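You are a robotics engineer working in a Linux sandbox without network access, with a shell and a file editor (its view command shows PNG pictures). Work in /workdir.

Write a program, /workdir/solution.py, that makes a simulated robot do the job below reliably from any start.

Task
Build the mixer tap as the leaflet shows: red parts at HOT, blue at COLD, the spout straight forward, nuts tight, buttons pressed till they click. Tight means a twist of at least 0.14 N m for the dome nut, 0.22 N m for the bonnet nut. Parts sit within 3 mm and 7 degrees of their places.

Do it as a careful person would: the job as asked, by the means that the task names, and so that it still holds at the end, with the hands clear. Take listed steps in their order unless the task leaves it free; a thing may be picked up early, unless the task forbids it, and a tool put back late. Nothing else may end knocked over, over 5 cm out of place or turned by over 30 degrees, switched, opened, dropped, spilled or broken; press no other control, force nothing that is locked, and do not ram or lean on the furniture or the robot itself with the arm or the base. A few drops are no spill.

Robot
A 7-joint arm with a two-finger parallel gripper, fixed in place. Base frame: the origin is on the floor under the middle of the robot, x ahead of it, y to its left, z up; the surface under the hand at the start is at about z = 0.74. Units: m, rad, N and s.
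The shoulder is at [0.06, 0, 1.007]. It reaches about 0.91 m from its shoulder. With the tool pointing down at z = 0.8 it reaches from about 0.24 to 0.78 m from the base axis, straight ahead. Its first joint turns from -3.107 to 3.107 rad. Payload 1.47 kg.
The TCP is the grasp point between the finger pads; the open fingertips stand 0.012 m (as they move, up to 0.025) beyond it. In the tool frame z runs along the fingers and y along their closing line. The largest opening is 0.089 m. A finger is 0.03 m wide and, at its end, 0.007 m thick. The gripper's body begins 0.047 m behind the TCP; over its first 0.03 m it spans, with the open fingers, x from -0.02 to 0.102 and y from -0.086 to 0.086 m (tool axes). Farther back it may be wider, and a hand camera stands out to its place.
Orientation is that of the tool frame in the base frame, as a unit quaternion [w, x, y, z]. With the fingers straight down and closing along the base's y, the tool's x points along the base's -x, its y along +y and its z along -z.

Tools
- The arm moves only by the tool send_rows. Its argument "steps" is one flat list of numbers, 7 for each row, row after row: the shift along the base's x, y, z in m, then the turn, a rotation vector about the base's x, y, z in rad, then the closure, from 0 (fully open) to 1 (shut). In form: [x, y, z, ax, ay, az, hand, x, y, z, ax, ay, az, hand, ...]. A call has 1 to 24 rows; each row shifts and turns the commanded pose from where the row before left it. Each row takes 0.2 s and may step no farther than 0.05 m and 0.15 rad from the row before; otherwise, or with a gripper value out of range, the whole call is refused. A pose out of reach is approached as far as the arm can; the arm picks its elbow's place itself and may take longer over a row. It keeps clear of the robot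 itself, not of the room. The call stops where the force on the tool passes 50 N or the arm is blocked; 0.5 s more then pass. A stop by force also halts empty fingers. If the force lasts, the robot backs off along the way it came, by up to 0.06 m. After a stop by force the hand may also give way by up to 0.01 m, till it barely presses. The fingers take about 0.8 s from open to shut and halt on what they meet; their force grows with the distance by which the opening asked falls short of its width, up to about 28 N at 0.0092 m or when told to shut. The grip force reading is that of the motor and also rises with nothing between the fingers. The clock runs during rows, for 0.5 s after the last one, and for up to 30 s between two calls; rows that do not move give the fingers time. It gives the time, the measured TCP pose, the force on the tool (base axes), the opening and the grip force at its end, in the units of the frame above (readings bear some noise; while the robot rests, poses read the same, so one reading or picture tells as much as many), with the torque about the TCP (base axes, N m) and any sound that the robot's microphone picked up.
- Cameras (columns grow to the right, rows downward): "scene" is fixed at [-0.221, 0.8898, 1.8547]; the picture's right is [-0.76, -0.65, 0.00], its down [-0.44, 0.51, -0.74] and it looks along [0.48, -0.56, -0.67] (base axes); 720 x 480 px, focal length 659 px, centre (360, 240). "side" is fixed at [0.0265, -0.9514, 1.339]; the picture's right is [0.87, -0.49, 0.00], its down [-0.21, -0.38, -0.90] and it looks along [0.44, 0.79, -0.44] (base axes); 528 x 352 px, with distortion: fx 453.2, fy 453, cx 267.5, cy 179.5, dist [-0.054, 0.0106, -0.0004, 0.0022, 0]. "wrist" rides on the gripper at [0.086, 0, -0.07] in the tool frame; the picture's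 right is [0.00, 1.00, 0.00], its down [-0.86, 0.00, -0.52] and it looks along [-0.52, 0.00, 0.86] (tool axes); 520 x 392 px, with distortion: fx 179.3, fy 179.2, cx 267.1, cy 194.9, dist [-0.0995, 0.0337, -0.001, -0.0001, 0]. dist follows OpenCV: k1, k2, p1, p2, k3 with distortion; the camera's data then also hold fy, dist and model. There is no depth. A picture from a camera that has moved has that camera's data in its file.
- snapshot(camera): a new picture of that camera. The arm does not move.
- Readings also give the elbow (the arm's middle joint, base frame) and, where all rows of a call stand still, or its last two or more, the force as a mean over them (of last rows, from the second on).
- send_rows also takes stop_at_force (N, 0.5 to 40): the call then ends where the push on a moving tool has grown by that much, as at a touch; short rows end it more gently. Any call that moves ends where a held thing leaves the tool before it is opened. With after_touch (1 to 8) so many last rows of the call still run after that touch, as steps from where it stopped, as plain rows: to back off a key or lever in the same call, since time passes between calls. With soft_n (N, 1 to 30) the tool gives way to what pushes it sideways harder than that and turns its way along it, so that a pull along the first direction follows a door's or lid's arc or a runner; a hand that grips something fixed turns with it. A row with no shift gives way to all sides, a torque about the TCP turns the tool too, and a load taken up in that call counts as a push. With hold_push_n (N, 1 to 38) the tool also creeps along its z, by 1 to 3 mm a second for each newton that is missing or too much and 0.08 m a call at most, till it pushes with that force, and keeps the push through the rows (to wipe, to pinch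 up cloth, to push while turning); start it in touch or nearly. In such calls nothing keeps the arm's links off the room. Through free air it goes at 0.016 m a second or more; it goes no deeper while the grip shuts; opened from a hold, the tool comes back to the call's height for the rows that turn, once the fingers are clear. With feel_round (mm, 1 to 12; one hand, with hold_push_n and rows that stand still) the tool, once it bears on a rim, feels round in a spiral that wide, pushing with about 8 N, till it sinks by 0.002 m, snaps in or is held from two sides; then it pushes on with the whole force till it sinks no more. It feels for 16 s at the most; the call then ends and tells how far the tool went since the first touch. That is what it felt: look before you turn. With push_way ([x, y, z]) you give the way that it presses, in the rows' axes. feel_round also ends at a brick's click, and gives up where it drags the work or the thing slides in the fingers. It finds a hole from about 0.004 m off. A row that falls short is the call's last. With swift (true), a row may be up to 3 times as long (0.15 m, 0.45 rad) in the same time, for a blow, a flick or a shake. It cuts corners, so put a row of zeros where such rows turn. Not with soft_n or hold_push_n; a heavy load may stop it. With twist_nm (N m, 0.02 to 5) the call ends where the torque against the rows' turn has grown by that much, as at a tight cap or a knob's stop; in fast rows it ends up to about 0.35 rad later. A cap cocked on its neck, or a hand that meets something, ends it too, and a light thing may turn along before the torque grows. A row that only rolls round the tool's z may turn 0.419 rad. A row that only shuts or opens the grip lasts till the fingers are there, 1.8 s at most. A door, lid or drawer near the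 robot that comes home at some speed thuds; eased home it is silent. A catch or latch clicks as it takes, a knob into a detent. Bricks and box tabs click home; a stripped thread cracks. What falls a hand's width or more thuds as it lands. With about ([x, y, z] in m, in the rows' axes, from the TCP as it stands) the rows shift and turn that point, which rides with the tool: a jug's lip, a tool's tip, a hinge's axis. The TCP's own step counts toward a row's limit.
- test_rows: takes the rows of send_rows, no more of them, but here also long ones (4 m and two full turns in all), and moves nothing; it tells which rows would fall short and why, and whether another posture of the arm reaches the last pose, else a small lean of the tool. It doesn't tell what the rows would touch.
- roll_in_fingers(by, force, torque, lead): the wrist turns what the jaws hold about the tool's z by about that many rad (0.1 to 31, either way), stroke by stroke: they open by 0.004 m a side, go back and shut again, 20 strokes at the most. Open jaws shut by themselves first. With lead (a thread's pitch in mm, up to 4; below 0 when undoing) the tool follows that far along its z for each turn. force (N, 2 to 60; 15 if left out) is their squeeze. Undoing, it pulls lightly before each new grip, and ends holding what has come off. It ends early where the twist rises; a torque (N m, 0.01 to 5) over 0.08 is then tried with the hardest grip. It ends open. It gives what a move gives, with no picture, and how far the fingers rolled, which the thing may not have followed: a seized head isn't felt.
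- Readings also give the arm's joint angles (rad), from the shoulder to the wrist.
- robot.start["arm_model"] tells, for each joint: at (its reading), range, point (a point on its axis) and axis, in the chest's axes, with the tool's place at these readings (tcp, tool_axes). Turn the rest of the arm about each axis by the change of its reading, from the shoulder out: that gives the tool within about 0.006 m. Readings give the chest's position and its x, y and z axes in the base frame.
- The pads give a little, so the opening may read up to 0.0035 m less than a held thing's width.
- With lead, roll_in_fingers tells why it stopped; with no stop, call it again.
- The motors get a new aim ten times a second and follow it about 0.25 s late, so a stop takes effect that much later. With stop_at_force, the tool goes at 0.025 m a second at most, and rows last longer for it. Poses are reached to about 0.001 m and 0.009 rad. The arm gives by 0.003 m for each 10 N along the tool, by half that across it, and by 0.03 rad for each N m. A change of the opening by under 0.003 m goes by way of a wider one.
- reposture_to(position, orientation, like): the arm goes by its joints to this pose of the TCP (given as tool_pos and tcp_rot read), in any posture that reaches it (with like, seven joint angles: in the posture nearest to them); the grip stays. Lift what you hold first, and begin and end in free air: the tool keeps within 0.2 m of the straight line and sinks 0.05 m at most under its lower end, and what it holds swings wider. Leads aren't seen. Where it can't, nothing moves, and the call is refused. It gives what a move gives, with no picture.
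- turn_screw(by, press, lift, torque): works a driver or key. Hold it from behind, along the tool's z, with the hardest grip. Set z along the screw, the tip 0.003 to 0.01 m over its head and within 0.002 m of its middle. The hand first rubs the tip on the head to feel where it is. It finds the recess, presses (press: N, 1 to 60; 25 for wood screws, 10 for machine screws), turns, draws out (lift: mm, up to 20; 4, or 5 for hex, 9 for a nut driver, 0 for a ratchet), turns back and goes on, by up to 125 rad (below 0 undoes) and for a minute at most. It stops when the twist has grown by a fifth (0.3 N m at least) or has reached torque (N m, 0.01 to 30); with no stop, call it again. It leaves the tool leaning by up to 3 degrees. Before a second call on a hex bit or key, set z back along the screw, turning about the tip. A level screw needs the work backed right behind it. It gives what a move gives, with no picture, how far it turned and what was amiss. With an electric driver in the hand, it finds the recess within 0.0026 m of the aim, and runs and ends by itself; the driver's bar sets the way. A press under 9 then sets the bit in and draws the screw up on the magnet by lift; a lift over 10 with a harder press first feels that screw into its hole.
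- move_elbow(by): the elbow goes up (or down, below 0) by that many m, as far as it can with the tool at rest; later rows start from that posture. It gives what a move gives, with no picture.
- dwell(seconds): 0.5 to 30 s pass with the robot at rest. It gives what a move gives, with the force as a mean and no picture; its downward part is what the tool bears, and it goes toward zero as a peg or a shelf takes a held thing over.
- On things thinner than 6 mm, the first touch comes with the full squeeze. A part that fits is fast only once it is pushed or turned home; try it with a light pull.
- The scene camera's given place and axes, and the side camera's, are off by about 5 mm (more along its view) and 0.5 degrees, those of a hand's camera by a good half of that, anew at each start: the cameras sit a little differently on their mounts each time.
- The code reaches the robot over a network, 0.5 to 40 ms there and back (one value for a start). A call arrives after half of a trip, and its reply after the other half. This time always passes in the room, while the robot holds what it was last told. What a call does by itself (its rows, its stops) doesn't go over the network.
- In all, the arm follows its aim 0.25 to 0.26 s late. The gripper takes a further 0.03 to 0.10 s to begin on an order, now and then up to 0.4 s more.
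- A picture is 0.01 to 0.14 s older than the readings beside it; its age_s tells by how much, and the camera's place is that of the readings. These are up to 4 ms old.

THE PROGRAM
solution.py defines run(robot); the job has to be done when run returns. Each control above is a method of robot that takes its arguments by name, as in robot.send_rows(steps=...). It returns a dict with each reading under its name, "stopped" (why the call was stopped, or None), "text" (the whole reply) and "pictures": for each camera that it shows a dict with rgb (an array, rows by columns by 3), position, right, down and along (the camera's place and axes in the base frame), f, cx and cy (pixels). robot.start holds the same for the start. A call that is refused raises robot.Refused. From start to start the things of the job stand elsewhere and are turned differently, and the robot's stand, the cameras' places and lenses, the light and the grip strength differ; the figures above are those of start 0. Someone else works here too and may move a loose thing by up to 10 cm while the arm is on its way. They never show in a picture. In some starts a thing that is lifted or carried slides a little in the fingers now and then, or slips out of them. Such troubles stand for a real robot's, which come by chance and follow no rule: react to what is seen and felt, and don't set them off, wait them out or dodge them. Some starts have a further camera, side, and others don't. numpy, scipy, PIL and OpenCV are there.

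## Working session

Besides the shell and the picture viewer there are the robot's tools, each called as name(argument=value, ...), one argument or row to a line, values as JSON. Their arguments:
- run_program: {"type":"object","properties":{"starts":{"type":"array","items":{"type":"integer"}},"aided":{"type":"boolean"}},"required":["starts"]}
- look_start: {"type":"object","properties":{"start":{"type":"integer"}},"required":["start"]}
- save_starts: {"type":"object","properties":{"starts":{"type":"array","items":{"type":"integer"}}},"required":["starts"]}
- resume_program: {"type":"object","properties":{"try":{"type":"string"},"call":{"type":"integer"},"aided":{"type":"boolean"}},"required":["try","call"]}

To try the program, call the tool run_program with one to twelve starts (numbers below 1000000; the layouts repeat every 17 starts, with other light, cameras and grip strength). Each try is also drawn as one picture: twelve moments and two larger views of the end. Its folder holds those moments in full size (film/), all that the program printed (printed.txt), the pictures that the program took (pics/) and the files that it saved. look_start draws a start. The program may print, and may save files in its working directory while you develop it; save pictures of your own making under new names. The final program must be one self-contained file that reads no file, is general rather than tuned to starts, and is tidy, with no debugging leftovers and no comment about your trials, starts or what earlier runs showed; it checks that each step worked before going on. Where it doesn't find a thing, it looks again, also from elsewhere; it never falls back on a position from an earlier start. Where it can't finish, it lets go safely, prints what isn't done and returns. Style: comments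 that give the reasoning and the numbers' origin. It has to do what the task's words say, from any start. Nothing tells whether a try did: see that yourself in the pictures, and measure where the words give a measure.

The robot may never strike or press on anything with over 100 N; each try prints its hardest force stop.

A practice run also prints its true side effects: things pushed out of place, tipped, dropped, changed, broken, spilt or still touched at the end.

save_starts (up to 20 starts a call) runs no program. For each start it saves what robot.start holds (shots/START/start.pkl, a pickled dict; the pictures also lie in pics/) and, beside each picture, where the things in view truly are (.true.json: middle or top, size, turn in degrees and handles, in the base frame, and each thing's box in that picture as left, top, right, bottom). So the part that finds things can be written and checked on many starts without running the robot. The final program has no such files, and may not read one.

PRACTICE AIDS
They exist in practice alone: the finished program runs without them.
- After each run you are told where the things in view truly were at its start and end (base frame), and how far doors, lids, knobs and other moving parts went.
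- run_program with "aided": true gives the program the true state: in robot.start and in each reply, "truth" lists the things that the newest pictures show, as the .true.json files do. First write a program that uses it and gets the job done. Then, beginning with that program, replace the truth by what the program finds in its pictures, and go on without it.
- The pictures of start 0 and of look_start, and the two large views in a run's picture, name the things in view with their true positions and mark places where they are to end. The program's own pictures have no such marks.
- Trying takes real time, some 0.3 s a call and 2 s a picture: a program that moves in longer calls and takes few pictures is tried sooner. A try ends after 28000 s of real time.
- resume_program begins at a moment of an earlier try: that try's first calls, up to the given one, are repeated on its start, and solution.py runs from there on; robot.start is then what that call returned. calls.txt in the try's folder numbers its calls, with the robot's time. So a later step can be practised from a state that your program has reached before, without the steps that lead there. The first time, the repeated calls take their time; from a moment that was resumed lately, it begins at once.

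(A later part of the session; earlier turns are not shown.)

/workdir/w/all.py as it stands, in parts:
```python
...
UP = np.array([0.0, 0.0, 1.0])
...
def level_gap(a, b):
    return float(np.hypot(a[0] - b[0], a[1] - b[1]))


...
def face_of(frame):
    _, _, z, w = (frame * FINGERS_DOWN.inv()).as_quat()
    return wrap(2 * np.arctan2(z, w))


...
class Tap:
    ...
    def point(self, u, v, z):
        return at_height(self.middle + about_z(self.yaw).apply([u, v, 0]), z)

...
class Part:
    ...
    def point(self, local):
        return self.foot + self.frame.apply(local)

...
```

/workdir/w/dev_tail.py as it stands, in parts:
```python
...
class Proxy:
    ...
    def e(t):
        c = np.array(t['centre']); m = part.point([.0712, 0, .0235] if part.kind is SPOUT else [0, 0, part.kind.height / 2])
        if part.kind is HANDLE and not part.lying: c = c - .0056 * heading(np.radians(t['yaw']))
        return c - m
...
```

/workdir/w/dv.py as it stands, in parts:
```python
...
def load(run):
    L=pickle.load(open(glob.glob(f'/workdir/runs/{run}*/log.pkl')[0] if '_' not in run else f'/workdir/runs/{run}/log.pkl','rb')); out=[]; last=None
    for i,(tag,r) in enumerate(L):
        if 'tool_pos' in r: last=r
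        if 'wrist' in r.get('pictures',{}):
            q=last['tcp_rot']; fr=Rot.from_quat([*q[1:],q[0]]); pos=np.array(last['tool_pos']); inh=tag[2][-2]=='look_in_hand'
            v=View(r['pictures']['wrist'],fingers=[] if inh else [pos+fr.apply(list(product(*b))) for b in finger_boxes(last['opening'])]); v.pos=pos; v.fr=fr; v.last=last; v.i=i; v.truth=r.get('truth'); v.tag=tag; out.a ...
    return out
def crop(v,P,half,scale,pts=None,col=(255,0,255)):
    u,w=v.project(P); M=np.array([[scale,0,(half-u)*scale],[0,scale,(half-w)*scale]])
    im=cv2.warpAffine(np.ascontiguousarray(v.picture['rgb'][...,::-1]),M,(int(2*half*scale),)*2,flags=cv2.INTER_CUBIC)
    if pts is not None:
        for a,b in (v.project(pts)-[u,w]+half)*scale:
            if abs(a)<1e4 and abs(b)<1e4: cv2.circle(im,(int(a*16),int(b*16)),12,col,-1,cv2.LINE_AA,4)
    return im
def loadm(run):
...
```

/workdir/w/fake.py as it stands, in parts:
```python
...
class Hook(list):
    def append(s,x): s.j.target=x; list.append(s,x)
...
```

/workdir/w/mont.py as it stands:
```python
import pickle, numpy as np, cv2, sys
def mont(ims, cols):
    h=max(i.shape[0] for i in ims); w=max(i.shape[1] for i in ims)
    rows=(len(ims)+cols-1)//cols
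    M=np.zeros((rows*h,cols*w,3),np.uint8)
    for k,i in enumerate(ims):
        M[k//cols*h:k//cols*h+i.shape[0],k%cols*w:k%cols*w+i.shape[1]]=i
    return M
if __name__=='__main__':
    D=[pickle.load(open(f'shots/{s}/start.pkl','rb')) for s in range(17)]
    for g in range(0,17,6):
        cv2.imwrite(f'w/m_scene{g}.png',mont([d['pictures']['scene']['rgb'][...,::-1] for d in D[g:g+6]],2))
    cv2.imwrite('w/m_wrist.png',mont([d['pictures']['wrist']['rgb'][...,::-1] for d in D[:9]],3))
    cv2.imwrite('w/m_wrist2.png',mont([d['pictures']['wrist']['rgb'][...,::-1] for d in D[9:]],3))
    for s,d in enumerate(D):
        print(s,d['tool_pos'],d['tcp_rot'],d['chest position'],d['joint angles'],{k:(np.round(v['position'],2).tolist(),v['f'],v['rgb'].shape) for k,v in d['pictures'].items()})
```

run_program(
  starts=[14,16,18,20,22,23,26,27,28,32],
  aided=true,
)

```text
start 14: the program ran to its end; ended at 567 s after 376 calls; force stops 0; side effects: none; picture: runs/018_start14/film.png
truly, at the start (base frame, m): bearing ring middle [0.499, 0.188, 0.745], turned 54.0 degrees; swing spout middle [0.618, -0.235, 0.763], turned 79.0 degrees; valve cartridge middle [0.337, 0.213, 0.777], turned -122.0 degrees; bell cover middle [0.46, 0.376, 0.755], turned -124.0 degrees; three-wing handle middle [0.696, 0.213, 0.75], turned 118.0 degrees; valve cartridge middle [0.671, 0.337, 0.777], turned 30.0 degrees; bell cover middle [0.71, 0.047, 0.755], turned -119.0 degrees; three-wing handle middle [0.472, -0.12, 0.75], turned -75.0 degrees; dome nut middle [0.361, 0.144, 0.75], turned -45.0 degrees; bonnet nut middle [0.479, 0.292, 0.753], turned -62.0 degrees; index button middle [0.576, 0.325, 0.746], turned -38.0 degrees; bonnet nut middle [0.479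, -0.049, 0.753], turned -138.0 degrees; index button middle [0.44, 0.509, 0.746], turned -92.0 degrees
truly, at the end (base frame, m): bearing ring middle [0.6, 0.131, 0.821], turned -8.0 degrees; swing spout middle [0.529, 0.13, 0.848], turned -90.0 degrees; valve cartridge middle [0.6, 0.206, 0.845], turned -142.0 degrees; bell cover middle [0.601, 0.054, 0.839], turned -124.0 degrees; three-wing handle middle [0.596, 0.208, 0.864], turned 151.0 degrees; valve cartridge middle [0.6, 0.054, 0.845], turned 10.0 degrees; bell cover middle [0.601, 0.205, 0.839], turned 59.0 degrees; three-wing handle middle [0.6, 0.049, 0.864], turned -90.0 degrees; dome nut middle [0.6, 0.13, 0.871], turned 55.0 degrees; bonnet nut middle [0.6, 0.206, 0.837], turned 57.0 degrees; index button middle [0.6, 0.206, 0.881], turned -49.0 degrees; bonnet nut middle [0.6, 0.054, 0.837], turned -50.0 degrees; index button middle [0.6, 0.054, 0.881], turned -130.0 degrees; tap leaflet middle [0.865, 0.095, 0.873], turned -92.0 degrees; cartridge block middle [0.645, 0.44, 0.751], turned -90.0 degrees
The tap is built.

start 16: the program ran to its end; ended at 729 s after 477 calls; force stops 0; side effects: none; picture: runs/018_start16/film.png
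truly, at the start (base frame, m): bearing ring middle [0.383, 0.3, 0.745], turned 61.0 degrees; swing spout middle [0.59, -0.307, 0.763], turned 49.0 degrees; valve cartridge middle [0.404, 0.237, 0.777], turned 151.0 degrees; bell cover middle [0.462, 0.459, 0.755], turned -156.0 degrees; three-wing handle middle [0.348, -0.082, 0.75], turned -113.0 degrees; valve cartridge middle [0.681, 0.276, 0.777], turned 146.0 degrees; bell cover middle [0.341, -0.216, 0.755], turned 126.0 degrees; three-wing handle middle [0.498, -0.125, 0.75], turned -96.0 degrees; dome nut middle [0.348, 0.2, 0.75], turned 66.0 degrees; bonnet nut middle [0.471, 0.205, 0.753], turned -131.0 degrees; index button middle [0.627, 0.274, 0.746], turned -162.0 degrees; bonnet nut middle [0.446, 0.015, 0.753], turned 141.0 degrees; index button middle [0.467, 0.567, 0.746], turned -64.0 degrees
truly, at the end (base frame, m): bearing ring middle [0.55, 0.13, 0.821], turned 72.0 degrees; swing spout middle [0.479, 0.13, 0.848], turned -89.0 degrees; valve cartridge middle [0.55, 0.207, 0.845], turned 141.0 degrees; bell cover middle [0.551, 0.206, 0.839], turned -165.0 degrees; three-wing handle middle [0.55, 0.05, 0.864], turned -90.0 degrees; valve cartridge middle [0.55, 0.055, 0.845], turned 137.0 degrees; bell cover middle [0.551, 0.055, 0.839], turned -154.0 degrees; three-wing handle middle [0.55, 0.201, 0.864], turned -89.0 degrees; dome nut middle [0.55, 0.13, 0.871], turned -125.0 degrees; bonnet nut middle [0.55, 0.206, 0.837], turned 33.0 degrees; index button middle [0.55, 0.207, 0.881], turned -162.0 degrees; bonnet nut middle [0.55, 0.054, 0.837], turned -66.0 degrees; index button middle [0.703, 0.302, 0.746], turned 57.0 degrees; cartridge block middle [0.595, 0.44, 0.751], turned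 -90.0 degrees; tap leaflet middle [0.822, 0.088, 0.873], turned -92.0 degrees
Trouble: a free move was stopped: stopped in row 19: the held thing left the tool; the commanded pose is now the measured one
Trouble: a finger met something at the blue button
Trouble: a finger met something at the blue button
Trouble: a finger met something at the blue button
Trouble: a finger met something at the blue button
Trouble: a finger met something at the blue button
Trouble: a finger met something at the blue button
Trouble: a finger met something at the blue button
Not done: a finger met something at the blue button.

start 18: the program ran to its end; ended at 769 s after 496 calls; force stops 0; side effects: none; picture: runs/018_start18/film.png
truly, at the start (base frame, m): bearing ring middle [0.614, 0.327, 0.745], turned 22.0 degrees; swing spout middle [0.858, 0.248, 0.763], turned -72.0 degrees; valve cartridge middle [0.31, 0.523, 0.777], turned 36.0 degrees; bell cover middle [0.172, 0.349, 0.755], turned 83.0 degrees; three-wing handle middle [0.375, 0.312, 0.75], turned 129.0 degrees; valve cartridge middle [0.296, 0.345, 0.777], turned 120.0 degrees; bell cover middle [0.557, 0.145, 0.755], turned 6.0 degrees; three-wing handle middle [0.564, 0.447, 0.75], turned -176.0 degrees; dome nut middle [0.493, 0.189, 0.75], turned 113.0 degrees; bonnet nut middle [0.256, 0.383, 0.753], turned -52.0 degrees; index button middle [0.149, 0.447, 0.746], turned 158.0 degrees; bonnet nut middle [0.435, 0.209, 0.753], turned 136.0 degrees; index button middle [0.338, 0.709, 0.746], turned -106.0 degrees
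truly, at the end (base frame, m): bearing ring middle [0.474, 0.374, 0.821], turned -50.0 degrees; swing spout middle [0.424, 0.324, 0.848], turned -44.0 degrees; valve cartridge middle [0.42, 0.429, 0.845], turned 22.0 degrees; bell cover middle [0.42, 0.428, 0.839], turned 98.0 degrees; three-wing handle middle [0.529, 0.327, 0.864], turned 76.0 degrees; valve cartridge middle [0.527, 0.321, 0.845], turned 106.0 degrees; bell cover middle [0.528, 0.322, 0.839], turned -9.0 degrees; three-wing handle middle [0.414, 0.427, 0.864], turned -165.0 degrees; dome nut middle [0.474, 0.375, 0.871], turned -60.0 degrees; bonnet nut middle [0.42, 0.429, 0.837], turned 69.0 degrees; index button middle [0.42, 0.429, 0.881], turned 122.0 degrees; bonnet nut middle [0.528, 0.321, 0.837], turned -63.0 degrees; index button middle [0.527, 0.321, 0.881], turned 140.0 degrees; cartridge block middle [0.286, 0.626, 0.751], turned -45.0 degrees; tap leaflet middle [0.66, 0.585, 0.873], turned -44.0 degrees
Trouble: the bearing ring would not go on
Trouble: the red cartridge has slid in the fingers
Trouble: the blue cartridge has slid in the fingers
Trouble: the handle has slid in the fingers
The tap is built.

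start 20: the program ran to its end; ended at 540 s after 338 calls; force stops 0; side effects: none; picture: runs/018_start20/film.png
truly, at the start (base frame, m): bearing ring middle [0.37, -0.19, 0.745], turned 114.0 degrees; swing spout middle [0.517, -0.325, 0.763], turned 64.0 degrees; valve cartridge middle [0.805, 0.368, 0.777], turned -59.0 degrees; bell cover middle [0.496, 0.289, 0.755], turned 178.0 degrees; three-wing handle middle [0.431, -0.029, 0.75], turned -100.0 degrees; valve cartridge middle [0.354, 0.256, 0.777], turned 94.0 degrees; bell cover middle [0.679, -0.225, 0.755], turned -53.0 degrees; three-wing handle middle [0.66, -0.037, 0.75], turned 110.0 degrees; dome nut middle [0.315, 0.082, 0.75], turned 31.0 degrees; bonnet nut middle [0.415, 0.313, 0.753], turned -105.0 degrees; index button middle [0.472, 0.364, 0.746], turned -162.0 degrees; bonnet nut middle [0.489, -0.122, 0.753], turned -125.0 degrees; index button middle [0.489, 0.46, 0.746], turned -133.0 degrees
truly, at the end (base frame, m): bearing ring middle [0.55, 0.081, 0.821], turned -129.0 degrees; swing spout middle [0.479, 0.08, 0.848], turned -90.0 degrees; valve cartridge middle [0.55, 0.157, 0.845], turned -80.0 degrees; bell cover middle [0.551, 0.157, 0.839], turned -173.0 degrees; three-wing handle middle [0.555, 0.16, 0.864], turned 30.0 degrees; valve cartridge middle [0.55, 0.005, 0.845], turned 54.0 degrees; bell cover middle [0.55, 0.005, 0.839], turned 7.0 degrees; three-wing handle middle [0.545, 0.007, 0.864], turned 150.0 degrees; dome nut middle [0.55, 0.08, 0.871], turned 161.0 degrees; bonnet nut middle [0.55, 0.156, 0.837], turned 5.0 degrees; index button middle [0.55, 0.157, 0.881], turned 99.0 degrees; bonnet nut middle [0.55, 0.004, 0.837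], turned 28.0 degrees; index button middle [0.55, 0.005, 0.881], turned -54.0 degrees; tap leaflet middle [0.819, 0.105, 0.873], turned -87.0 degrees; cartridge block middle [0.595, 0.39, 0.751], turned -90.0 degrees
The tap is built.

start 22: the program ran to its end; ended at 568 s after 360 calls; force stops 0; side effects: none; picture: runs/018_start22/film.png
truly, at the start (base frame, m): bearing ring middle [0.314, 0.348, 0.745], turned 114.0 degrees; swing spout middle [0.512, 0.097, 0.763], turned -33.0 degrees; valve cartridge middle [0.304, 0.726, 0.777], turned -60.0 degrees; bell cover middle [0.276, 0.277, 0.755], turned -164.0 degrees; three-wing handle middle [0.343, 0.163, 0.75], turned -1.0 degrees; valve cartridge middle [0.159, 0.516, 0.777], turned -137.0 degrees; bell cover middle [0.588, 0.26, 0.755], turned -75.0 degrees; three-wing handle middle [0.782, 0.179, 0.75], turned -106.0 degrees; dome nut middle [0.397, 0.287, 0.75], turned 157.0 degrees; bonnet nut middle [0.258, 0.454, 0.753], turned 143.0 degrees; index button middle [0.244, 0.585, 0.746], turned -129.0 degrees; bonnet nut middle [0.481, 0.199, 0.753], turned -86.0 degrees; index button middle [0.155, 0.695, 0.746], turned 139.0 degrees; cartridge block middle [0.251, 0.661, 0.751], turned -45.0 degrees
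truly, at the end (base frame, m): bearing ring middle [0.439, 0.41, 0.821], turned 168.0 degrees; swing spout middle [0.388, 0.36, 0.848], turned -45.0 degrees; valve cartridge middle [0.384, 0.463, 0.845], turned -74.0 degrees; bell cover middle [0.384, 0.464, 0.839], turned -138.0 degrees; three-wing handle middle [0.386, 0.469, 0.864], turned 76.0 degrees; valve cartridge middle [0.492, 0.356, 0.845], turned 177.0 degrees; bell cover middle [0.492, 0.357, 0.839], turned -69.0 degrees; three-wing handle middle [0.496, 0.353, 0.864], turned -45.0 degrees; dome nut middle [0.438, 0.41, 0.871], turned 1.0 degrees; bonnet nut middle [0.385, 0.464, 0.837], turned -97.0 degrees; index button middle [0.384, 0.463, 0.881], turned -123.0 degrees; bonnet nut middle [0.492, 0.356, 0.837], turned 55.0 degrees; index button middle [0.492, 0.356, 0.881], turned 34.0 degrees; tap leaflet middle [0.614, 0.603, 0.873], turned -39.0 degrees; cartridge block middle [0.251, 0.661, 0.751], turned -45.0 degrees
Trouble: the bell cover is not where it was
The tap is built.

start 23: the program ran to its end; ended at 518 s after 324 calls; force stops 0; side effects: none; picture: runs/018_start23/film.png
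truly, at the start (base frame, m): bearing ring middle [0.405, -0.241, 0.745], turned 116.0 degrees; swing spout middle [0.192, -0.634, 0.763], turned -122.0 degrees; valve cartridge middle [0.618, -0.39, 0.777], turned 167.0 degrees; bell cover middle [0.545, -0.12, 0.755], turned -49.0 degrees; three-wing handle middle [0.499, -0.5, 0.75], turned 121.0 degrees; valve cartridge middle [0.677, 0.036, 0.777], turned 56.0 degrees; bell cover middle [0.575, -0.433, 0.755], turned -43.0 degrees; three-wing handle middle [0.444, -0.712, 0.75], turned -88.0 degrees; dome nut middle [0.299, -0.224, 0.75], turned 138.0 degrees; bonnet nut middle [0.512, -0.218, 0.753], turned -144.0 degrees; index button middle [0.741, -0.268, 0.746], turned -137.0 degrees; bonnet nut middle [0.298, -0.466, 0.753], turned -46.0 degrees; index button middle [0.854, -0.194, 0.746], turned -76.0 degrees
truly, at the end (base frame, m): bearing ring middle [0.48, -0.368, 0.821], turned -171.0 degrees; swing spout middle [0.43, -0.318, 0.848], turned -135.0 degrees; valve cartridge middle [0.535, -0.314, 0.845], turned 169.0 degrees; bell cover middle [0.427, -0.422, 0.839], turned -128.0 degrees; three-wing handle middle [0.531, -0.319, 0.864], turned -134.0 degrees; valve cartridge middle [0.427, -0.422, 0.845], turned 10.0 degrees; bell cover middle [0.535, -0.314, 0.839], turned -59.0 degrees; three-wing handle middle [0.423, -0.426, 0.864], turned -134.0 degrees; dome nut middle [0.481, -0.368, 0.871], turned -52.0 degrees; bonnet nut middle [0.535, -0.314, 0.837], turned -8.0 degrees; index button middle [0.535, -0.314, 0.881], turned -161.0 degrees; bonnet nut middle [0.427, -0.422, 0.837], turned 14.0 degrees; index button middle [0.427, -0.422, 0.881], turned -121.0 degrees; tap leaflet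 middle [0.674, -0.546, 0.873], turned -132.0 degrees; cartridge block middle [0.732, -0.18, 0.751], turned -135.0 degrees
The tap is built.

start 26: the program ran to its end; ended at 877 s after 599 calls; force stops 0; side effects: none; picture: runs/018_start26/film.png
truly, at the start (base frame, m): bearing ring middle [0.698, 0.073, 0.745], turned 43.0 degrees; swing spout middle [0.712, -0.258, 0.763], turned 172.0 degrees; valve cartridge middle [0.458, 0.073, 0.777], turned 68.0 degrees; bell cover middle [0.383, 0.186, 0.755], turned 128.0 degrees; three-wing handle middle [0.525, 0.006, 0.75], turned 102.0 degrees; valve cartridge middle [0.504, 0.107, 0.777], turned 174.0 degrees; bell cover middle [0.501, -0.225, 0.755], turned -177.0 degrees; three-wing handle middle [0.682, -0.105, 0.75], turned -94.0 degrees; dome nut middle [0.456, -0.071, 0.75], turned 45.0 degrees; bonnet nut middle [0.556, 0.305, 0.753], turned 124.0 degrees; index button middle [0.569, 0.37, 0.746], turned -50.0 degrees; bonnet nut middle [0.368, -0.129, 0.753], turned -67.0 degrees; index button middle [0.474, 0.371, 0.746], turned -93.0 degrees
truly, at the end (base frame, m): bearing ring middle [0.6, 0.08, 0.821], turned 101.0 degrees; swing spout middle [0.529, 0.081, 0.848], turned -90.0 degrees; valve cartridge middle [0.6, 0.156, 0.845], turned 78.0 degrees; bell cover middle [0.6, 0.157, 0.839], turned 138.0 degrees; three-wing handle middle [0.606, 0.159, 0.864], turned 30.0 degrees; valve cartridge middle [0.599, 0.004, 0.845], turned 173.0 degrees; bell cover middle [0.6, 0.004, 0.839], turned -105.0 degrees; three-wing handle middle [0.604, 0.007, 0.864], turned 32.0 degrees; dome nut middle [0.6, 0.08, 0.871], turned -145.0 degrees; bonnet nut middle [0.6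, 0.156, 0.837], turned -112.0 degrees; index button middle [0.6, 0.156, 0.881], turned -70.0 degrees; bonnet nut middle [0.6, 0.004, 0.837], turned 90.0 degrees; index button middle [0.599, 0.004, 0.881], turned -84.0 degrees; tap leaflet middle [0.869, 0.035, 0.873], turned -91.0 degrees; cartridge block middle [0.645, 0.39, 0.751], turned -90.0 degrees
Trouble: the bonnet nut would not go on
Trouble: the bonnet nut would not go on
Trouble: the bell cover has slid in the fingers
Trouble: the fingers did not find the handle
The tap is built.

start 27: the program ran to its end; ended at 594 s after 379 calls; force stops 0; side effects: none; picture: runs/018_start27/film.png
truly, at the start (base frame, m): bearing ring middle [0.206, 0.349, 0.745], turned 76.0 degrees; swing spout middle [0.731, 0.247, 0.763], turned -173.0 degrees; valve cartridge middle [0.359, 0.807, 0.777], turned 120.0 degrees; bell cover middle [0.04, 0.693, 0.755], turned 62.0 degrees; three-wing handle middle [0.538, 0.382, 0.75], turned -31.0 degrees; valve cartridge middle [0.177, 0.538, 0.777], turned 27.0 degrees; bell cover middle [0.378, 0.24, 0.755], turned 22.0 degrees; three-wing handle middle [0.506, 0.23, 0.75], turned -133.0 degrees; dome nut middle [0.25, 0.272, 0.75], turned -129.0 degrees; bonnet nut middle [0.191, 0.479, 0.753], turned -38.0 degrees; index button middle [0.205, 0.593, 0.746], turned 180.0 degrees; bonnet nut middle [0.416, 0.304, 0.753], turned -136.0 degrees; index button middle [0.122, 0.692, 0.746], turned 121.0 degrees; cartridge block middle [0.18, 0.732, 0.751], turned -45.0 degrees
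truly, at the end (base frame, m): bearing ring middle [0.367, 0.48, 0.821], turned 144.0 degrees; swing spout middle [0.319, 0.429, 0.848], turned -44.0 degrees; valve cartridge middle [0.315, 0.535, 0.845], turned 107.0 degrees; bell cover middle [0.313, 0.534, 0.839], turned 56.0 degrees; three-wing handle middle [0.315, 0.54, 0.864], turned 75.0 degrees; valve cartridge middle [0.422, 0.427, 0.845], turned -7.0 degrees; bell cover middle [0.423, 0.428, 0.839], turned 92.0 degrees; three-wing handle middle [0.425, 0.424, 0.864], turned -45.0 degrees; dome nut middle [0.368, 0.481, 0.871], turned 29.0 degrees; bonnet nut middle [0.314, 0.535, 0.837], turned 91.0 degrees; index button middle [0.315, 0.535, 0.881], turned 166.0 degrees; bonnet nut middle [0.421, 0.427, 0.837], turned 2.0 degrees; index button middle [0.422, 0.427, 0.881], turned 88.0 degrees; tap leaflet middle [0.563, 0.618, 0.873], turned -41.0 degrees; cartridge block middle [0.18, 0.732, 0.751], turned -45.0 degrees
Trouble: a free move was stopped: stopped in row 14: the held thing left the tool; the commanded pose is now the measured one
Trouble: a free move was stopped: stopped in row 8: the held thing left the tool; the commanded pose is now the measured one
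The tap is built.

start 28: the program ran to its end; ended at 537 s after 329 calls; force stops 0; side effects: none; picture: runs/018_start28/film.png
truly, at the start (base frame, m): bearing ring middle [0.641, 0.178, 0.745], turned -140.0 degrees; swing spout middle [0.706, -0.022, 0.763], turned 128.0 degrees; valve cartridge middle [0.583, 0.399, 0.777], turned 155.0 degrees; bell cover middle [0.216, 0.503, 0.755], turned -116.0 degrees; three-wing handle middle [0.662, 0.26, 0.75], turned -144.0 degrees; valve cartridge middle [0.172, 0.56, 0.777], turned -102.0 degrees; bell cover middle [0.576, 0.122, 0.755], turned -167.0 degrees; three-wing handle middle [0.759, 0.137, 0.75], turned 110.0 degrees; dome nut middle [0.493, 0.163, 0.75], turned -119.0 degrees; bonnet nut middle [0.375, 0.271, 0.753], turned 12.0 degrees; index button middle [0.327, 0.49, 0.746], turned -153.0 degrees; bonnet nut middle [0.434, 0.228, 0.753], turned 74.0 degrees; index button middle [0.431, 0.712, 0.746], turned -120.0 degrees
truly, at the end (base frame, m): bearing ring middle [0.474, 0.374, 0.821], turned 155.0 degrees; swing spout middle [0.424, 0.324, 0.848], turned -45.0 degrees; valve cartridge middle [0.42, 0.429, 0.845], turned -160.0 degrees; bell cover middle [0.421, 0.428, 0.839], turned -101.0 degrees; three-wing handle middle [0.423, 0.424, 0.864], turned -45.0 degrees; valve cartridge middle [0.528, 0.321, 0.845], turned -152.0 degrees; bell cover middle [0.528, 0.322, 0.839], turned -171.0 degrees; three-wing handle middle [0.529, 0.326, 0.864], turned 75.0 degrees; dome nut middle [0.474, 0.375, 0.871], turned 57.0 degrees; bonnet nut middle [0.42, 0.429, 0.837], turned 149.0 degrees; index button middle [0.42, 0.429, 0.881], turned 102.0 degrees; bonnet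 nut middle [0.528, 0.321, 0.837], turned -88.0 degrees; index button middle [0.528, 0.321, 0.881], turned -145.0 degrees; tap leaflet middle [0.617, 0.559, 0.873], turned -46.0 degrees; cartridge block middle [0.286, 0.626, 0.751], turned -45.0 degrees
The tap is built.

start 32: the program ran to its end; ended at 716 s after 454 calls; force stops 0; side effects: none; picture: runs/018_start32/film.png
truly, at the start (base frame, m): bearing ring middle [0.24, 0.694, 0.745], turned -13.0 degrees; swing spout middle [0.755, 0.182, 0.763], turned -73.0 degrees; valve cartridge middle [0.203, 0.641, 0.777], turned 139.0 degrees; bell cover middle [0.165, 0.59, 0.755], turned 119.0 degrees; three-wing handle middle [0.601, 0.218, 0.75], turned -106.0 degrees; valve cartridge middle [0.289, 0.547, 0.777], turned -97.0 degrees; bell cover middle [0.52, 0.34, 0.755], turned -127.0 degrees; three-wing handle middle [0.656, 0.305, 0.75], turned -34.0 degrees; dome nut middle [0.354, 0.469, 0.75], turned -166.0 degrees; bonnet nut middle [0.263, 0.484, 0.753], turned -5.0 degrees; index button middle [0.142, 0.712, 0.746], turned 169.0 degrees; bonnet nut middle [0.437, 0.361, 0.753], turned 148.0 degrees; index button middle [0.078, 0.69, 0.746], turned -169.0 degrees
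truly, at the end (base frame, m): bearing ring middle [0.439, 0.551, 0.821], turned 165.0 degrees; swing spout middle [0.389, 0.501, 0.848], turned -44.0 degrees; valve cartridge middle [0.385, 0.605, 0.845], turned -176.0 degrees; bell cover middle [0.386, 0.605, 0.839], turned 125.0 degrees; three-wing handle middle [0.497, 0.494, 0.864], turned -45.0 degrees; valve cartridge middle [0.493, 0.498, 0.845], turned -122.0 degrees; bell cover middle [0.493, 0.498, 0.839], turned -80.0 degrees; three-wing handle middle [0.386, 0.61, 0.864], turned 74.0 degrees; dome nut middle [0.438, 0.552, 0.871], turned -74.0 degrees; bonnet nut middle [0.385, 0.605, 0.837], turned 73.0 degrees; index button middle [0.385, 0.605, 0.881], turned -145.0 degrees; bonnet nut middle [0.492, 0.498, 0.837], turned -80.0 degrees; index button middle [0.493, 0.498, 0.881], turned -123.0 degrees; tap leaflet middle [0.589, 0.687, 0.873], turned -43.0 degrees; cartridge block middle [0.251, 0.803, 0.751], turned -45.0 degrees
Trouble: a free move was stopped: stopped in row 3: the held thing left the tool; the commanded pose is now the measured one
Trouble: the blue cartridge has slid in the fingers
Trouble: the bell cover has slid in the fingers
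Trouble: a free move was stopped: stopped in row 13: the held thing left the tool; the commanded pose is now the measured one
The tap is built.
```

```bash
cd /workdir/runs && for s in 16 18 22 26 27 32; do echo "--- $s"; grep -B3 -A1 "TROUBLE" 018_start$s/dbg.txt | grep -v -E "NOTE|^--|elbow|leaflet" | cut -c1-170 | head -$([ $s = 16 ] && echo 12 || echo 22); grep survey 018_start$s/dbg.txt | cut -c1-260 | uniq -f1 | head -4; done
```

```text
--- 16
[312]    fit 0.84 [1.8 1.6 0. ] [0. 0. 1.] TRUE [-0.4  0.   0. ] tilt 0
[315] grip blue button 0.0181 22.1 [0.8 0.5 0.7]
[316] TROUBLE a free move was stopped: stopped in row 19: the held thing left the tool; the commanded pose is now the measured one heard: thud
[334] == fit blue button -0.076
[336] close blue button  share 0.78 [ 2. -2.  0.]
[336]    fit 0.95 [ 0.5 -1.5  0. ] [0. 0. 1.] TRUE [ 0.6 -0.1  0. ] tilt 180
[339] TROUBLE a finger met something at the blue button heard: thud
[357] == fit blue button -0.076
[359] close blue button  share 0.76 [ 0. -2.  0.]
[359]    fit 0.86 [ 0.5 -1.4  0. ] [0. 0. 1.] TRUE [ 0.6 -0.  -0. ] tilt 180
[362] TROUBLE a finger met something at the blue button heard: thud
[380] == fit blue button -0.076
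[28] survey 14 strays [] []
[334] survey 2 strays [] [('blue button', array([0.154, 0.172, 0.74 ]), array([0., 0., 1.]), 'TRUE [-0.1 -1.3  0. ] tilt 180')]
--- 18
[80] lower bearing ring (-1.5, 1.2) 3 above rest 41.2 err [1.1 0.2] [0.3, 0.0, 0.9] 
[83] lower bearing ring (3.6, 0) 3 above rest 42.5 err [ 0.4 -0. ] [0.6, -0.5, 0.5] 
[86] lower bearing ring (-3.6, 0) 3 above rest 43.0 err [ 0.1 -2.1] [-0.4, 0.7, -0.5] 
[87] TROUBLE the bearing ring would not go on 
[90] put bearing ring above -0.7 [ 0.045 -0.21   0.74 ] [0. 0. 1.]
[216]    fit 0.81 [ 0.4 -0.3  0. ] [0. 0. 1.] TRUE [-0.3  0.5 -0. ] tilt 0
[219] grip red cartridge 0.0084 27.8 [-0.4  0.  -0.2]
[221] in hand red cartridge [-2.7  0.   5.9] 0.55 TRUE [ 0.1 -0.3  0.3] tilt 0
[221] TROUBLE the red cartridge has slid in the fingers 
[224] put red cartridge above -0.4 [-0.025  0.21   0.74 ] [0. 0. 1.]
[258]    fit 0.83 [-0.9  1.2  0. ] [0. 0. 1.] TRUE [-0.6 -0.7 -0. ] tilt 0
[261] grip blue cartridge 0.0081 27.5 [-0.2  0.1  0.4]
[263] in hand blue cartridge [-3.1 -0.   5.9] 0.55 TRUE [-0.4  0.   0.3] tilt 0
[263] TROUBLE the blue cartridge has slid in the fingers 
[266] put blue cartridge above 0.2 [-0.13   0.105  0.74 ] [0. 0. 1.]
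[411]    fit 0.83 [ 0.1 -0.8  0. ] [0. 0. 1.] TRUE [-1.   0.1  0. ] tilt 0
[414] grip handle 0.0431 27.9 [1.  0.1 0.3]
[416] in hand handle [-4.1 -0.   2.1] 0.65 TRUE [-1.4  0.7 -0. ] tilt 0
[416] TROUBLE the handle has slid in the fingers 
[419] put handle above -0.1 [-0.2   0.07  0.74] [0. 0. 1.]
[28] survey 14 strays [] []
[244] survey 11 strays [] []
[286] survey 10 strays [] []
[441] survey 4 strays [] []
--- 22
[247] released 
[247] == fit bell cover 0.076
[249] close bell cover  share -0.48 [-22.8  19.7   0. ]
[249] TROUBLE the bell cover is not where it was 
[26] survey 14 strays [] []
[267] survey 7 strays [] []
--- 26
[267] lower bonnet nut (-1.5, 1.2) 5 above rest 9.8 err [0.2 0.1] [-0.3, 0.5, 0.4] 
[270] lower bonnet nut (3.6, 0) 5 above rest 6.1 err [ 2.  -1.5] [3.3, -0.7, -1.6] 
[273] lower bonnet nut (-3.6, 0) 5 above rest 9.5 err [-0.5  0.6] [-1.7, 0.1, 0.3] 
[274] TROUBLE the bonnet nut would not go on 
[278] put bonnet nut above 5.7 [-0.235 -0.21   0.74 ] [0. 0. 1.]
[342] lower bonnet nut (-1.5, 1.2) 5 above rest 7.8 err [0.8 1.1] [-0.5, 0.7, 0.2] 
[345] lower bonnet nut (3.6, 0) 5 above rest 7.6 err [0.6 0.1] [-0.1, 0.6, 0.5] 
[348] lower bonnet nut (-3.6, 0) 5 above rest 7.7 err [0.5 0.1] [0.1, -0.2, -0.1] 
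[349] TROUBLE the bonnet nut would not go on 
[353] put bonnet nut above 6.9 [-0.235 -0.21   0.74 ] [0. 0. 1.]
[433]    fit 0.67 [-1.4 -2.1  0. ] [0. 0. 1.] TRUE [ 0.2 -0.7  0. ] tilt 0
[436] grip bell cover 0.0484 27.5 [-0.8 -0.  -0.5]
[438] in hand bell cover [ 0.2 -0.   8.5] 0.70 TRUE [ 0.  -0.5  9. ] tilt 1
[438] TROUBLE the bell cover has slid in the fingers 
[441] put bell cover above 8.7 [-0.095 -0.315  0.74 ] [0. 0. 1.]
[488] close handle  share 0.63 [0. 0. 0.]
[488]    fit 0.83 [ 0.4 -0.2 -0. ] [0. 0. 1.] TRUE [-0.   0.1  0. ] tilt 0
[491] grip handle 0.0 20.5 [-0.6  1.3 -0.2]
[493] TROUBLE the fingers did not find the handle 
[28] survey 14 strays [] []
[298] survey 8 strays [] []
[461] survey 6 strays [] []
[511] survey 4 strays [] []
--- 27
[28]    fit 0.83 [0.  3.4 0. ] [0. 0. 1.] TRUE [ 0.6 -0.3  0. ] tilt 0
[31] grip bearing ring 0.0368 27.7 [ 0.6  0.6 -1.2]
[32] TROUBLE a free move was stopped: stopped in row 14: the held thing left the tool; the commanded pose is now the measured one heard: thud
[280]    fit 0.62 [-1.   0.1  0. ] [0. 0. 1.] TRUE [ 0.5 -1.1  0. ] tilt 0
[283] grip bell cover 0.047 27.7 [-0.5  0.2  0.1]
[284] TROUBLE a free move was stopped: stopped in row 8: the held thing left the tool; the commanded pose is now the measured one 
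[26] survey 14 strays [] []
[52] survey 14 strays [] [('bearing ring', array([-0.132,  0.006,  0.74 ]), array([0., 0., 1.]), 'TRUE [1.2 2.3 0. ] tilt 180')]
[302] survey 7 strays [] []
--- 32
[61]    fit 0.71 [-2.9  2.2  0. ] [0. 0. 1.] TRUE [ 0.2 -0.5  0.6] tilt 0
[64] grip spout 0.0163 27.7 [-1.2 -0.3 -0.9]
[67] TROUBLE a free move was stopped: stopped in row 3: the held thing left the tool; the commanded pose is now the measured one 
[184]    fit 0.92 [0.3 1.4 0. ] [0. 0. 1.] TRUE [ 0.9 -0.4  0. ] tilt 0
[187] grip blue cartridge 0.008 28.2 [ 0.  -0.3 -1.1]
[189] in hand blue cartridge [-2.7 -0.   5.6] 0.60 TRUE [ 0.5 -0.5 -0.1] tilt 0
[189] TROUBLE the blue cartridge has slid in the fingers 
[192] put blue cartridge above -0.1 [-0.095  0.105  0.74 ] [0. 0. 1.]
[317]    fit 0.67 [ 1.4 -1.4  0. ] [0. 0. 1.] TRUE [ 0.5 -1.8  0. ] tilt 0
[320] grip bell cover 0.0467 27.3 [-0.1  0.1 -0.5]
[322] in hand bell cover [-0.2 -0.   7.1] 0.63 TRUE [0.6 0.1 6.6] tilt 0
[322] TROUBLE the bell cover has slid in the fingers 
[325] put bell cover above 6.8 [-0.095 -0.21   0.74 ] [0. 0. 1.]
[371]    fit 0.76 [-0.8 -1.2  0. ] [0. 0. 1.] TRUE [ 0.5 -1.4  0. ] tilt 0
[374] grip handle 0.0436 27.8 [0.6 0.3 1.5]
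[375] TROUBLE a free move was stopped: stopped in row 13: the held thing left the tool; the commanded pose is now the measured one heard: thud
[26] survey 14 strays [] []
[85] survey 13 strays [] []
[212] survey 10 strays [] []
[345] survey 6 strays [] []
```

```bash
cd /workdir/runs && grep -h -E "lower bear|in hand bear" 018_start18/dbg.txt | cut -c1-130; grep -h -E "in hand bonn" 018_start26/dbg.txt; python3 - <<'E'
import glob,re,collections,numpy as np
D=collections.defaultdict(list); H=collections.defaultdict(list); F=collections.defaultdict(list)
for f in sorted(glob.glob('018_*/dbg.txt')):
    cur=None
    for l in open(f):
        if '== fit' in l: cur=[]; D[re.search(r'== fit (\w+ ?[a-z]*)',l).group(1).split()[-1]].append(cur)
        m=re.search(r'lower (\w+).*?\((.*?)\) ([\d.]+) above rest (-?[\d.]+)',l)
        if m: cur.append('%.0f'%float(m.group(4)))
        m=re.search(r'pressed .*? (-?[\d.]+)',l)
        if m: cur.append('P'+m.group(1))
        m=re.search(r'in hand (.*?) \[(.*?)\] ([\d.]+) TRUE \[(.*?)\]',l)
        if m: H[m.group(1).split()[0 if 'nut' in l else -1]].append([*map(float,m.group(2).split()),*map(float,m.group(4).split()),float(m.group(3))])
for k,v in D.items(): print(k,' '.join('/'.join(c) for c in v if c).replace('-0','0'))
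np.set_printoptions(suppress=True,precision=1,linewidth=200)
for k,v in H.items():
    v=np.array(v); e=v[:,:3]-v[:,3:6]; ok=abs(v[:,5])<2.5
    print(k,len(v),'true sd',v[ok,3:6].std(0),'mean',v[ok,3:6].mean(0),'| fit err mean',e.mean(0)[[0,2]],'sd',e.std(0)[[0,2]],'| slid',[(x[5],x[2]) for x in v[~ok].tolist()])
E
grep -h twists 018*/dbg.txt | sed 's/\] \[.*//; s/.*twists \[//' | tr '\n' ';'; echo; grep -h tightened 018*/dbg.txt | awk '{printf "%s %.1f %s; ", substr($3,1,1), $5, substr($6,1,1)}'; echo; grep -h -A1 "elbow" 018*/dbg.txt | grep -v "^--" | head -6; grep -c elbow 018*/dbg.txt | tr '\n' ' '
```

```text
[44] in hand bearing ring [-1.9 -0.   0.5] 0.83 TRUE [ 0.  -0.1 -0.8] tilt 0
[47] lower bearing ring (0, 0) 3 above rest 41.3 err [-0.2  0.6] [-1.1, -0.4, 0.3] 
[50] lower bearing ring (0, 0) 3 above rest 40.8 err [ 0.1 -0.1] [-0.3, 0.0, -0.1] 
[53] lower bearing ring (1.2, 0) 3 above rest 41.2 err [-0.2  1. ] [-0.4, 0.1, 0.4] 
[56] lower bearing ring (-1.2, 0) 3 above rest 41.4 err [ 0.3 -0.2] [0.5, -0.5, 0.5] 
[59] lower bearing ring (0, 1) 3 above rest 40.9 err [-0.1  1.1] [-0.3, -1.1, 0.7] 
[62] lower bearing ring (0, -1) 3 above rest 40.8 err [-0.8 -0.3] [-0.8, -0.8, 0.0] 
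[65] lower bearing ring (2.4, 0) 3 above rest 41.5 err [-0.7  1. ] [-0.7, 0.0, -0.3] 
[68] lower bearing ring (-2.4, 0) 3 above rest 43.0 err [-0.6  0.3] [-1.0, 0.6, 0.1] 
[71] lower bearing ring (1.5, 1.2) 3 above rest 40.9 err [0.6 1.4] [1.0, -0.3, -0.4] 
[74] lower bearing ring (-1.5, -1.2) 3 above rest 42.0 err [ 0.2 -0.9] [0.5, -0.5, 0.0] 
[77] lower bearing ring (1.5, -1.2) 3 above rest 39.9 err [-1.3 -0.1] [-0.1, -0.1, 0.2] 
[80] lower bearing ring (-1.5, 1.2) 3 above rest 41.2 err [1.1 0.2] [0.3, 0.0, 0.9] 
[83] lower bearing ring (3.6, 0) 3 above rest 42.5 err [ 0.4 -0. ] [0.6, -0.5, 0.5] 
[86] lower bearing ring (-3.6, 0) 3 above rest 43.0 err [ 0.1 -2.1] [-0.4, 0.7, -0.5] 
[117] in hand bearing ring [-1.9  0.   0.7] 0.83 TRUE [-0.5 -0.3 -0.3] tilt 0
[120] lower bearing ring (0, 0) 3 above rest 40.9 err [ 0.3 -0. ] [-0.9, -0.6, -0.2] 
[123] lower bearing ring (0, 0) 3 above rest 23.0 err [-0.7 -0.7] [0.6, -0.2, -0.5] 
[124] lower bearing ring (0, 0) 4.5 above rest -0.2 err [-0.8 -1. ] [1.6, 0.2, 0.9] 
[189] in hand bonnet nut [-0.5  0.  -0.2] 0.53 TRUE [-0.1  0.6 -0.7] tilt 0
[231] in hand bonnet nut [ 1.4 -0.  -0.9] 0.55 TRUE [-0.1 -0.5 -0.4] tilt 0
[306] in hand bonnet nut [ 2.1 -0.  -1.6] 0.60 TRUE [-0.2  0.1 -0.1] tilt 0
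[381] in hand bonnet nut [ 2.1  0.  -1.5] 0.64 TRUE [-0.3  0.4 -0.2] tilt 0
ring 37/41/21/0 41/28/0 41/41/41/41/41/41/42/43/41/42/40/41/42/43 41/23/0 43/0 42/0 0 0 41/0 41/1 0
spout 33/30/32/28/30/28/30/14/13/13/P0.3 0 0 31/31/32/0 0 32/31/0 0 0 2/2 0
nut 0 0 0 0 0 0 0 0 0 0 0 0 0 0 0 0 0 2 0 0 6/6/6/6/6/6/9/10/6/9/6/10/6/10 4/4/5/8/4/4/4/8/8/4/4/8/8/8 0 0 0 0 0 0 0 0 0 0
cartridge 0 21/0 0 0 0 22/0 21/21/0/P0.1 21/0 0 22/0 0 0 22/0 0 0 22/0 0 0 0 -1
cover 28/0 0 0 29/0 0 0 0 0 0 0 0 0 0 0 0 0 0 28/0 0 0
handle 0 0 0/P0.1 0 0 27/0 0 0 0/P0.1 0 0 0 0 29/28/29/28/29/28/28/28/28/28/28/28/28/25/25/0/P0.1 0 0 1 24/0/P0.1 0 0/P0.0
button 0 0 0 0 0 0 0 0 0 0 0 0 0 0 0 0 0 4/7/0 0
ring 11 true sd [0.8 0.2 0.4] mean [-0.1 -0.1 -0. ] | fit err mean [-0.6  0.3] sd [1.2 0.8] | slid []
spout 10 true sd [0.6 0.3 0.4] mean [ 0.2 -0.2  0.1] | fit err mean [-0.8  0.8] sd [0.5 0.4] | slid []
dome 10 true sd [0.6 0.3 0.2] mean [-0.   0.1 -0. ] | fit err mean [-0.1 -0.9] sd [0.8 0.6] | slid []
cartridge 23 true sd [0.6 0.3 0.4] mean [ 0.3  0.  -0.2] | fit err mean [-1.5  2.4] sd [1.1 2.2] | slid []
bonnet 22 true sd [0.5 0.3 0.5] mean [-0.1  0.1 -0. ] | fit err mean [ 0.7 -0.5] sd [0.8 0.5] | slid []
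cover 22 true sd [0.4 0.2 0.3] mean [ 0.3 -0.   0.1] | fit err mean [-0.4  0. ] sd [0.7 0.6] | slid [(9.0, 8.5), (6.6, 7.1)]
handle 21 true sd [1.3 0.3 0.3] mean [0.5 0.  0.1] | fit err mean [-1.   0.3] sd [1.1 1. ] | slid []
button 19 true sd [0.6 0.4 0.4] mean [ 0.1 -0.  -0. ] | fit err mean [-1.5  1.7] sd [1.4 1.2] | slid []
0.21, 0.21, 0.09, 0.27, 0.23, 0.37, 0.37;0.52, 0.32, 0.49, 0.28, 0.43, 0.32, 0.36, 0.27, 0.34, 0.13, 0.36, 0.17, 0.32, 0.29, 0.28, 0.26, 0.21, 0.2, 0.2, 0.11, 0.05, 0.06, 0.02, 0.14, 0.31, 0.42, 0.35;0.15, 0.07, 0.04, 0.07, 0.26, 0.25, 0.29, 0.36, 0.29, 0.34, 0.42;0.24, 0.23, 0.23, 0.27, 0.21, 0.24, 0.39, 0.41;0.41, 0.35;0.45, 0.4;0.23, 0.38, 0.41;0.44, 0.34;0.54, 0.47;0.24, 0.26, 0.22, 0.26, 0.24, 0.23, 0.33, 0.36;0.31, 0.6, 0.5;0.38, 0.37;0.24, 0.23, 0.25, 0.26;0.17, 0.14, 0.09, 0.05, -0.03, -0.07, 0.13, 0.21, 0.3, 0.26, 0.39, 0.27, 0.43, 0.44;0.38, 0.41;0.27, 0.23, 0.28, 0.26;0.35, 0.39;0.35, 0.47;0.12, 0.16, 0.16, 0.22, 0.21, 0.22, 0.26, 0.23, 0.24, 0.24, 0.28, 0.22, 0.25, 0.21, 0.44, 0.42;0.16, 0.25, 0.31, 0.42, 0.28, 0.47, 0.38;0.31, 0.29, 0.28, 0.3, 0.24, 0.11, 0.06, 0.04, 0.29, 0.38, 0.47;0.08, 0.1, 0.01, 0.09, 0.22, 0.24, 0.22, 0.24, 0.27, 0.22, 0.25, 0.26;0.36, 0.3, 0.3, 0.3, 0.25, 0.23, 0.19, 0.2, 0.09, 0.09, 0.01, 0.0, 0.27, 0.5, 0.28, 0.64, 0.38;0.43, 0.34;0.2, 0.26, 0.2, 0.28, 0.23, 0.46, 0.49;0.35, 0.3, 0.47, 0.55;0.43, 0.36;0.37, 0.49;0.36, 0.17, 0.39, 0.24, 0.47, 0.29, 0.48, 0.42;0.44, 0.35;
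d 38.9 T; b 20.2 T; b 19.4 T; d 38.9 T; b 19.3 T; b 19.4 T; d 38.8 T; b 19.2 T; b 19.3 T; d 38.7 T; b 19.3 T; b 19.1 T; d 38.4 T; b 19.5 T; b 19.3 T; d 37.7 T; b 19.2 T; b 20.9 T; d 38.6 T; b 19.3 T; b 19.5 T; d 38.7 T; b 19.5 T; b 19.4 T; d 38.3 T; b 19.5 T; b 19.1 T; d 38.1 T; b 19.5 T; b 19.1 T; 
[9] elbow [2.347, -0.229, -1.965, 1.677, -0.213, 1.384, 0.154]
[10]   -> [0.264, 0.096, -0.005, 1.688, 0.0, 1.36, -0.007] [-0.0003 -0.0002  0.0002]
[9] elbow [1.497, -0.18, -1.121, 1.878, -0.166, 1.342, 0.129]
[10]   -> [0.328, -0.073, -0.042, 1.885, 0.0, 1.325, -0.005] [0.0004 0.0001 0.0006]
[17] elbow [1.517, 0.141, -0.85, 1.688, 0.108, 1.361, -0.08]
[18]   -> [0.749, 0.098, -0.023, 1.688, 0.007, 1.358, -0.003] [-0.0012 -0.0009 -0.0002]
018_start14/dbg.txt:1 018_start16/dbg.txt:1 018_start18/dbg.txt:3 018_start20/dbg.txt:2 018_start22/dbg.txt:0 018_start23/dbg.txt:0 018_start26/dbg.txt:1 018_start27/dbg.txt:2 018_start28/dbg.txt:0 018_start32/dbg.txt:0 
```

```bash
cd /workdir/w && cat > t8.py <<'E'
from dv import *
V,tap=loadm('018_start16'); L=pickle.load(open('/workdir/runs/018_start16/log.pkl','rb'))
for i in range(334,340): print(i,L[i][0],L[i][1].get('tool_pos'),L[i][1].get('ft_force'),L[i][1].get('stopped'))
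v=[v for v in V if v.i==335][0]; print(np.degrees(face_of(v.fr)-tap.yaw),v.fr.apply(UP))
P=tap.point(.154,.172,.746)
cv2.imwrite('/tmp/a.png',np.hstack([cv2.resize(v.picture['rgb'][...,::-1],None,fx=400/392,fy=400/392),crop(v,P,25,8)]))
E
python3 t8.py
```

```text
334 ('send_rows', {}, ['go', 'follow', 'send']) [0.7047, 0.3062, 0.8574] [-0.4, 0.8, -0.6] None
335 ('snapshot', {'camera': 'wrist'}, ['take', 'look_closely', 'look']) None None None
336 ('send_rows', {}, ['take', 'follow', 'send']) [0.7043, 0.3087, 0.7884] [0.0, -0.1, -0.4] None
337 ('send_rows', {'stop_at_force': 5}, ['feel', 'shift', 'send']) [0.7022, 0.3067, 0.7667] [-0.8, 0.1, 0.2] None
338 ('send_rows', {}, ['take', 'shift', 'send']) [0.7031, 0.3072, 0.8552] [-0.2, 0.3, 1.0] None
339 ('send_rows', {}, ['go', 'follow', 'send']) [0.3744, 0.4375, 0.9634] [-0.1, 0.6, -0.1] None
150.31177431120838 [-0.0049 -0.0029 -1.    ]
```

View /tmp/a.png

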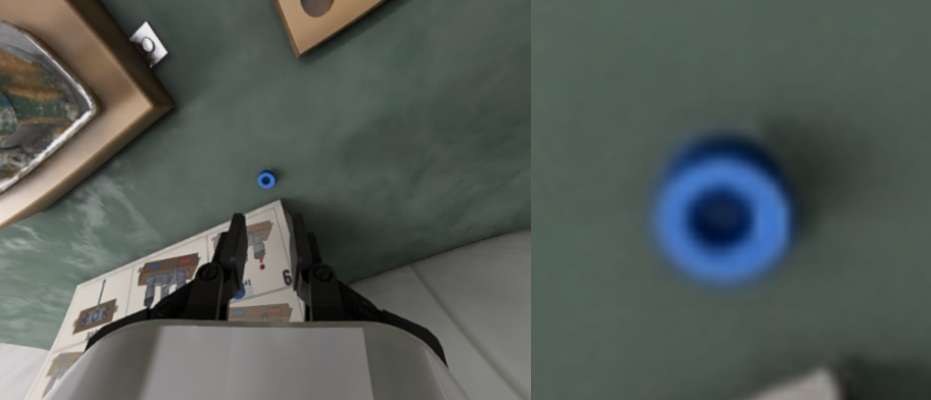

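```bash
cd /workdir/w && cat > t9.py <<'E'
from dv import *
import re
for d in sorted(glob.glob('/workdir/runs/018_*/')):
    L=pickle.load(open(d+'log.pkl','rb')); o=[]
    T=[(int(m.group(1)),m.group(2),float(m.group(3))) for m in re.finditer(r'\[(\d+)\] tightened (\w+) nut ([\d.]+)',open(d+'dbg.txt').read())]
    for i,k,turn in T:
        j=max(n for n in range(i) if L[n][0][0]=='snapshot'); pos=np.array(L[i-1][1]['tool_pos'])
        f=lambda r:[t for t in r.get('truth') or [] if k in t['name'] and level_gap(t['centre'],pos)<.01 and t['centre'][2]>.8]
        a=f(L[j][1]); b=[x for n in range(i,len(L)) for x in f(L[n][1])]
        mom=[L[n][1]['moment'][2] for n in range(j,i) if 'moment' in L[n][1] and L[n][0][2][-2]=='tighten']
        if a and b:
            r=np.radians(a[0]['yaw']-b[0]['yaw']); r+=2*np.pi*round((turn-.8-r)/2/np.pi); o.append('%s cmd %.2f true %.2f max %.2f'%(k[0],turn,r,max(mom)))
    print(d[-8:],' | '.join(o))
E
python3 t9.py; grep -h -E "in hand handle" ../runs/018*/dbg.txt | awk '{print}' | grep -E "TRUE \[ ?-?[2-9]" ; grep -B3 -A16 "handle.*above rest 29" ../runs/018*/dbg.txt | head -0
```

```text
start14/ d cmd 38.86 true 37.68 max 0.37 | b cmd 20.20 true 19.22 max 0.52 | b cmd 19.39 true 19.22 max 0.42
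start16/ d cmd 38.90 true 37.70 max 0.41 | b cmd 19.32 true 19.11 max 0.41 | b cmd 19.41 true 19.15 max 0.45
start18/ d cmd 38.75 true 37.70 max 0.41 | b cmd 19.22 true 19.09 max 0.44 | b cmd 19.27 true 19.09 max 0.54
start20/ d cmd 38.73 true 37.70 max 0.36 | b cmd 19.32 true 19.20 max 0.60 | b cmd 19.15 true 19.15 max 0.38
start22/ d cmd 38.38 true 37.58 max 0.26 | b cmd 19.54 true 19.13 max 0.44 | b cmd 19.33 true 19.09 max 0.41
start23/ d cmd 37.69 true 37.61 max 0.28 | b cmd 19.16 true 19.18 max 0.39 | b cmd 20.91 true 20.70 max 0.47
start26/ d cmd 38.62 true 37.70 max 0.44 | b cmd 19.34 true 19.13 max 0.47 | b cmd 19.47 true 19.11 max 0.47
start27/ d cmd 38.72 true 37.65 max 0.27 | b cmd 19.54 true 19.13 max 0.64 | b cmd 19.41 true 19.16 max 0.43
start28/ d cmd 38.33 true 37.68 max 0.49 | b cmd 19.53 true 19.18 max 0.55 | b cmd 19.13 true 19.16 max 0.43
start32/ d cmd 38.09 true 37.70 max 0.49 | b cmd 19.48 true 19.15 max 0.48 | b cmd 19.14 true 19.25 max 0.44
[519] in hand handle [3.6 0.  2.5] 0.49 TRUE [5.6 0.3 0.4] tilt 1
```

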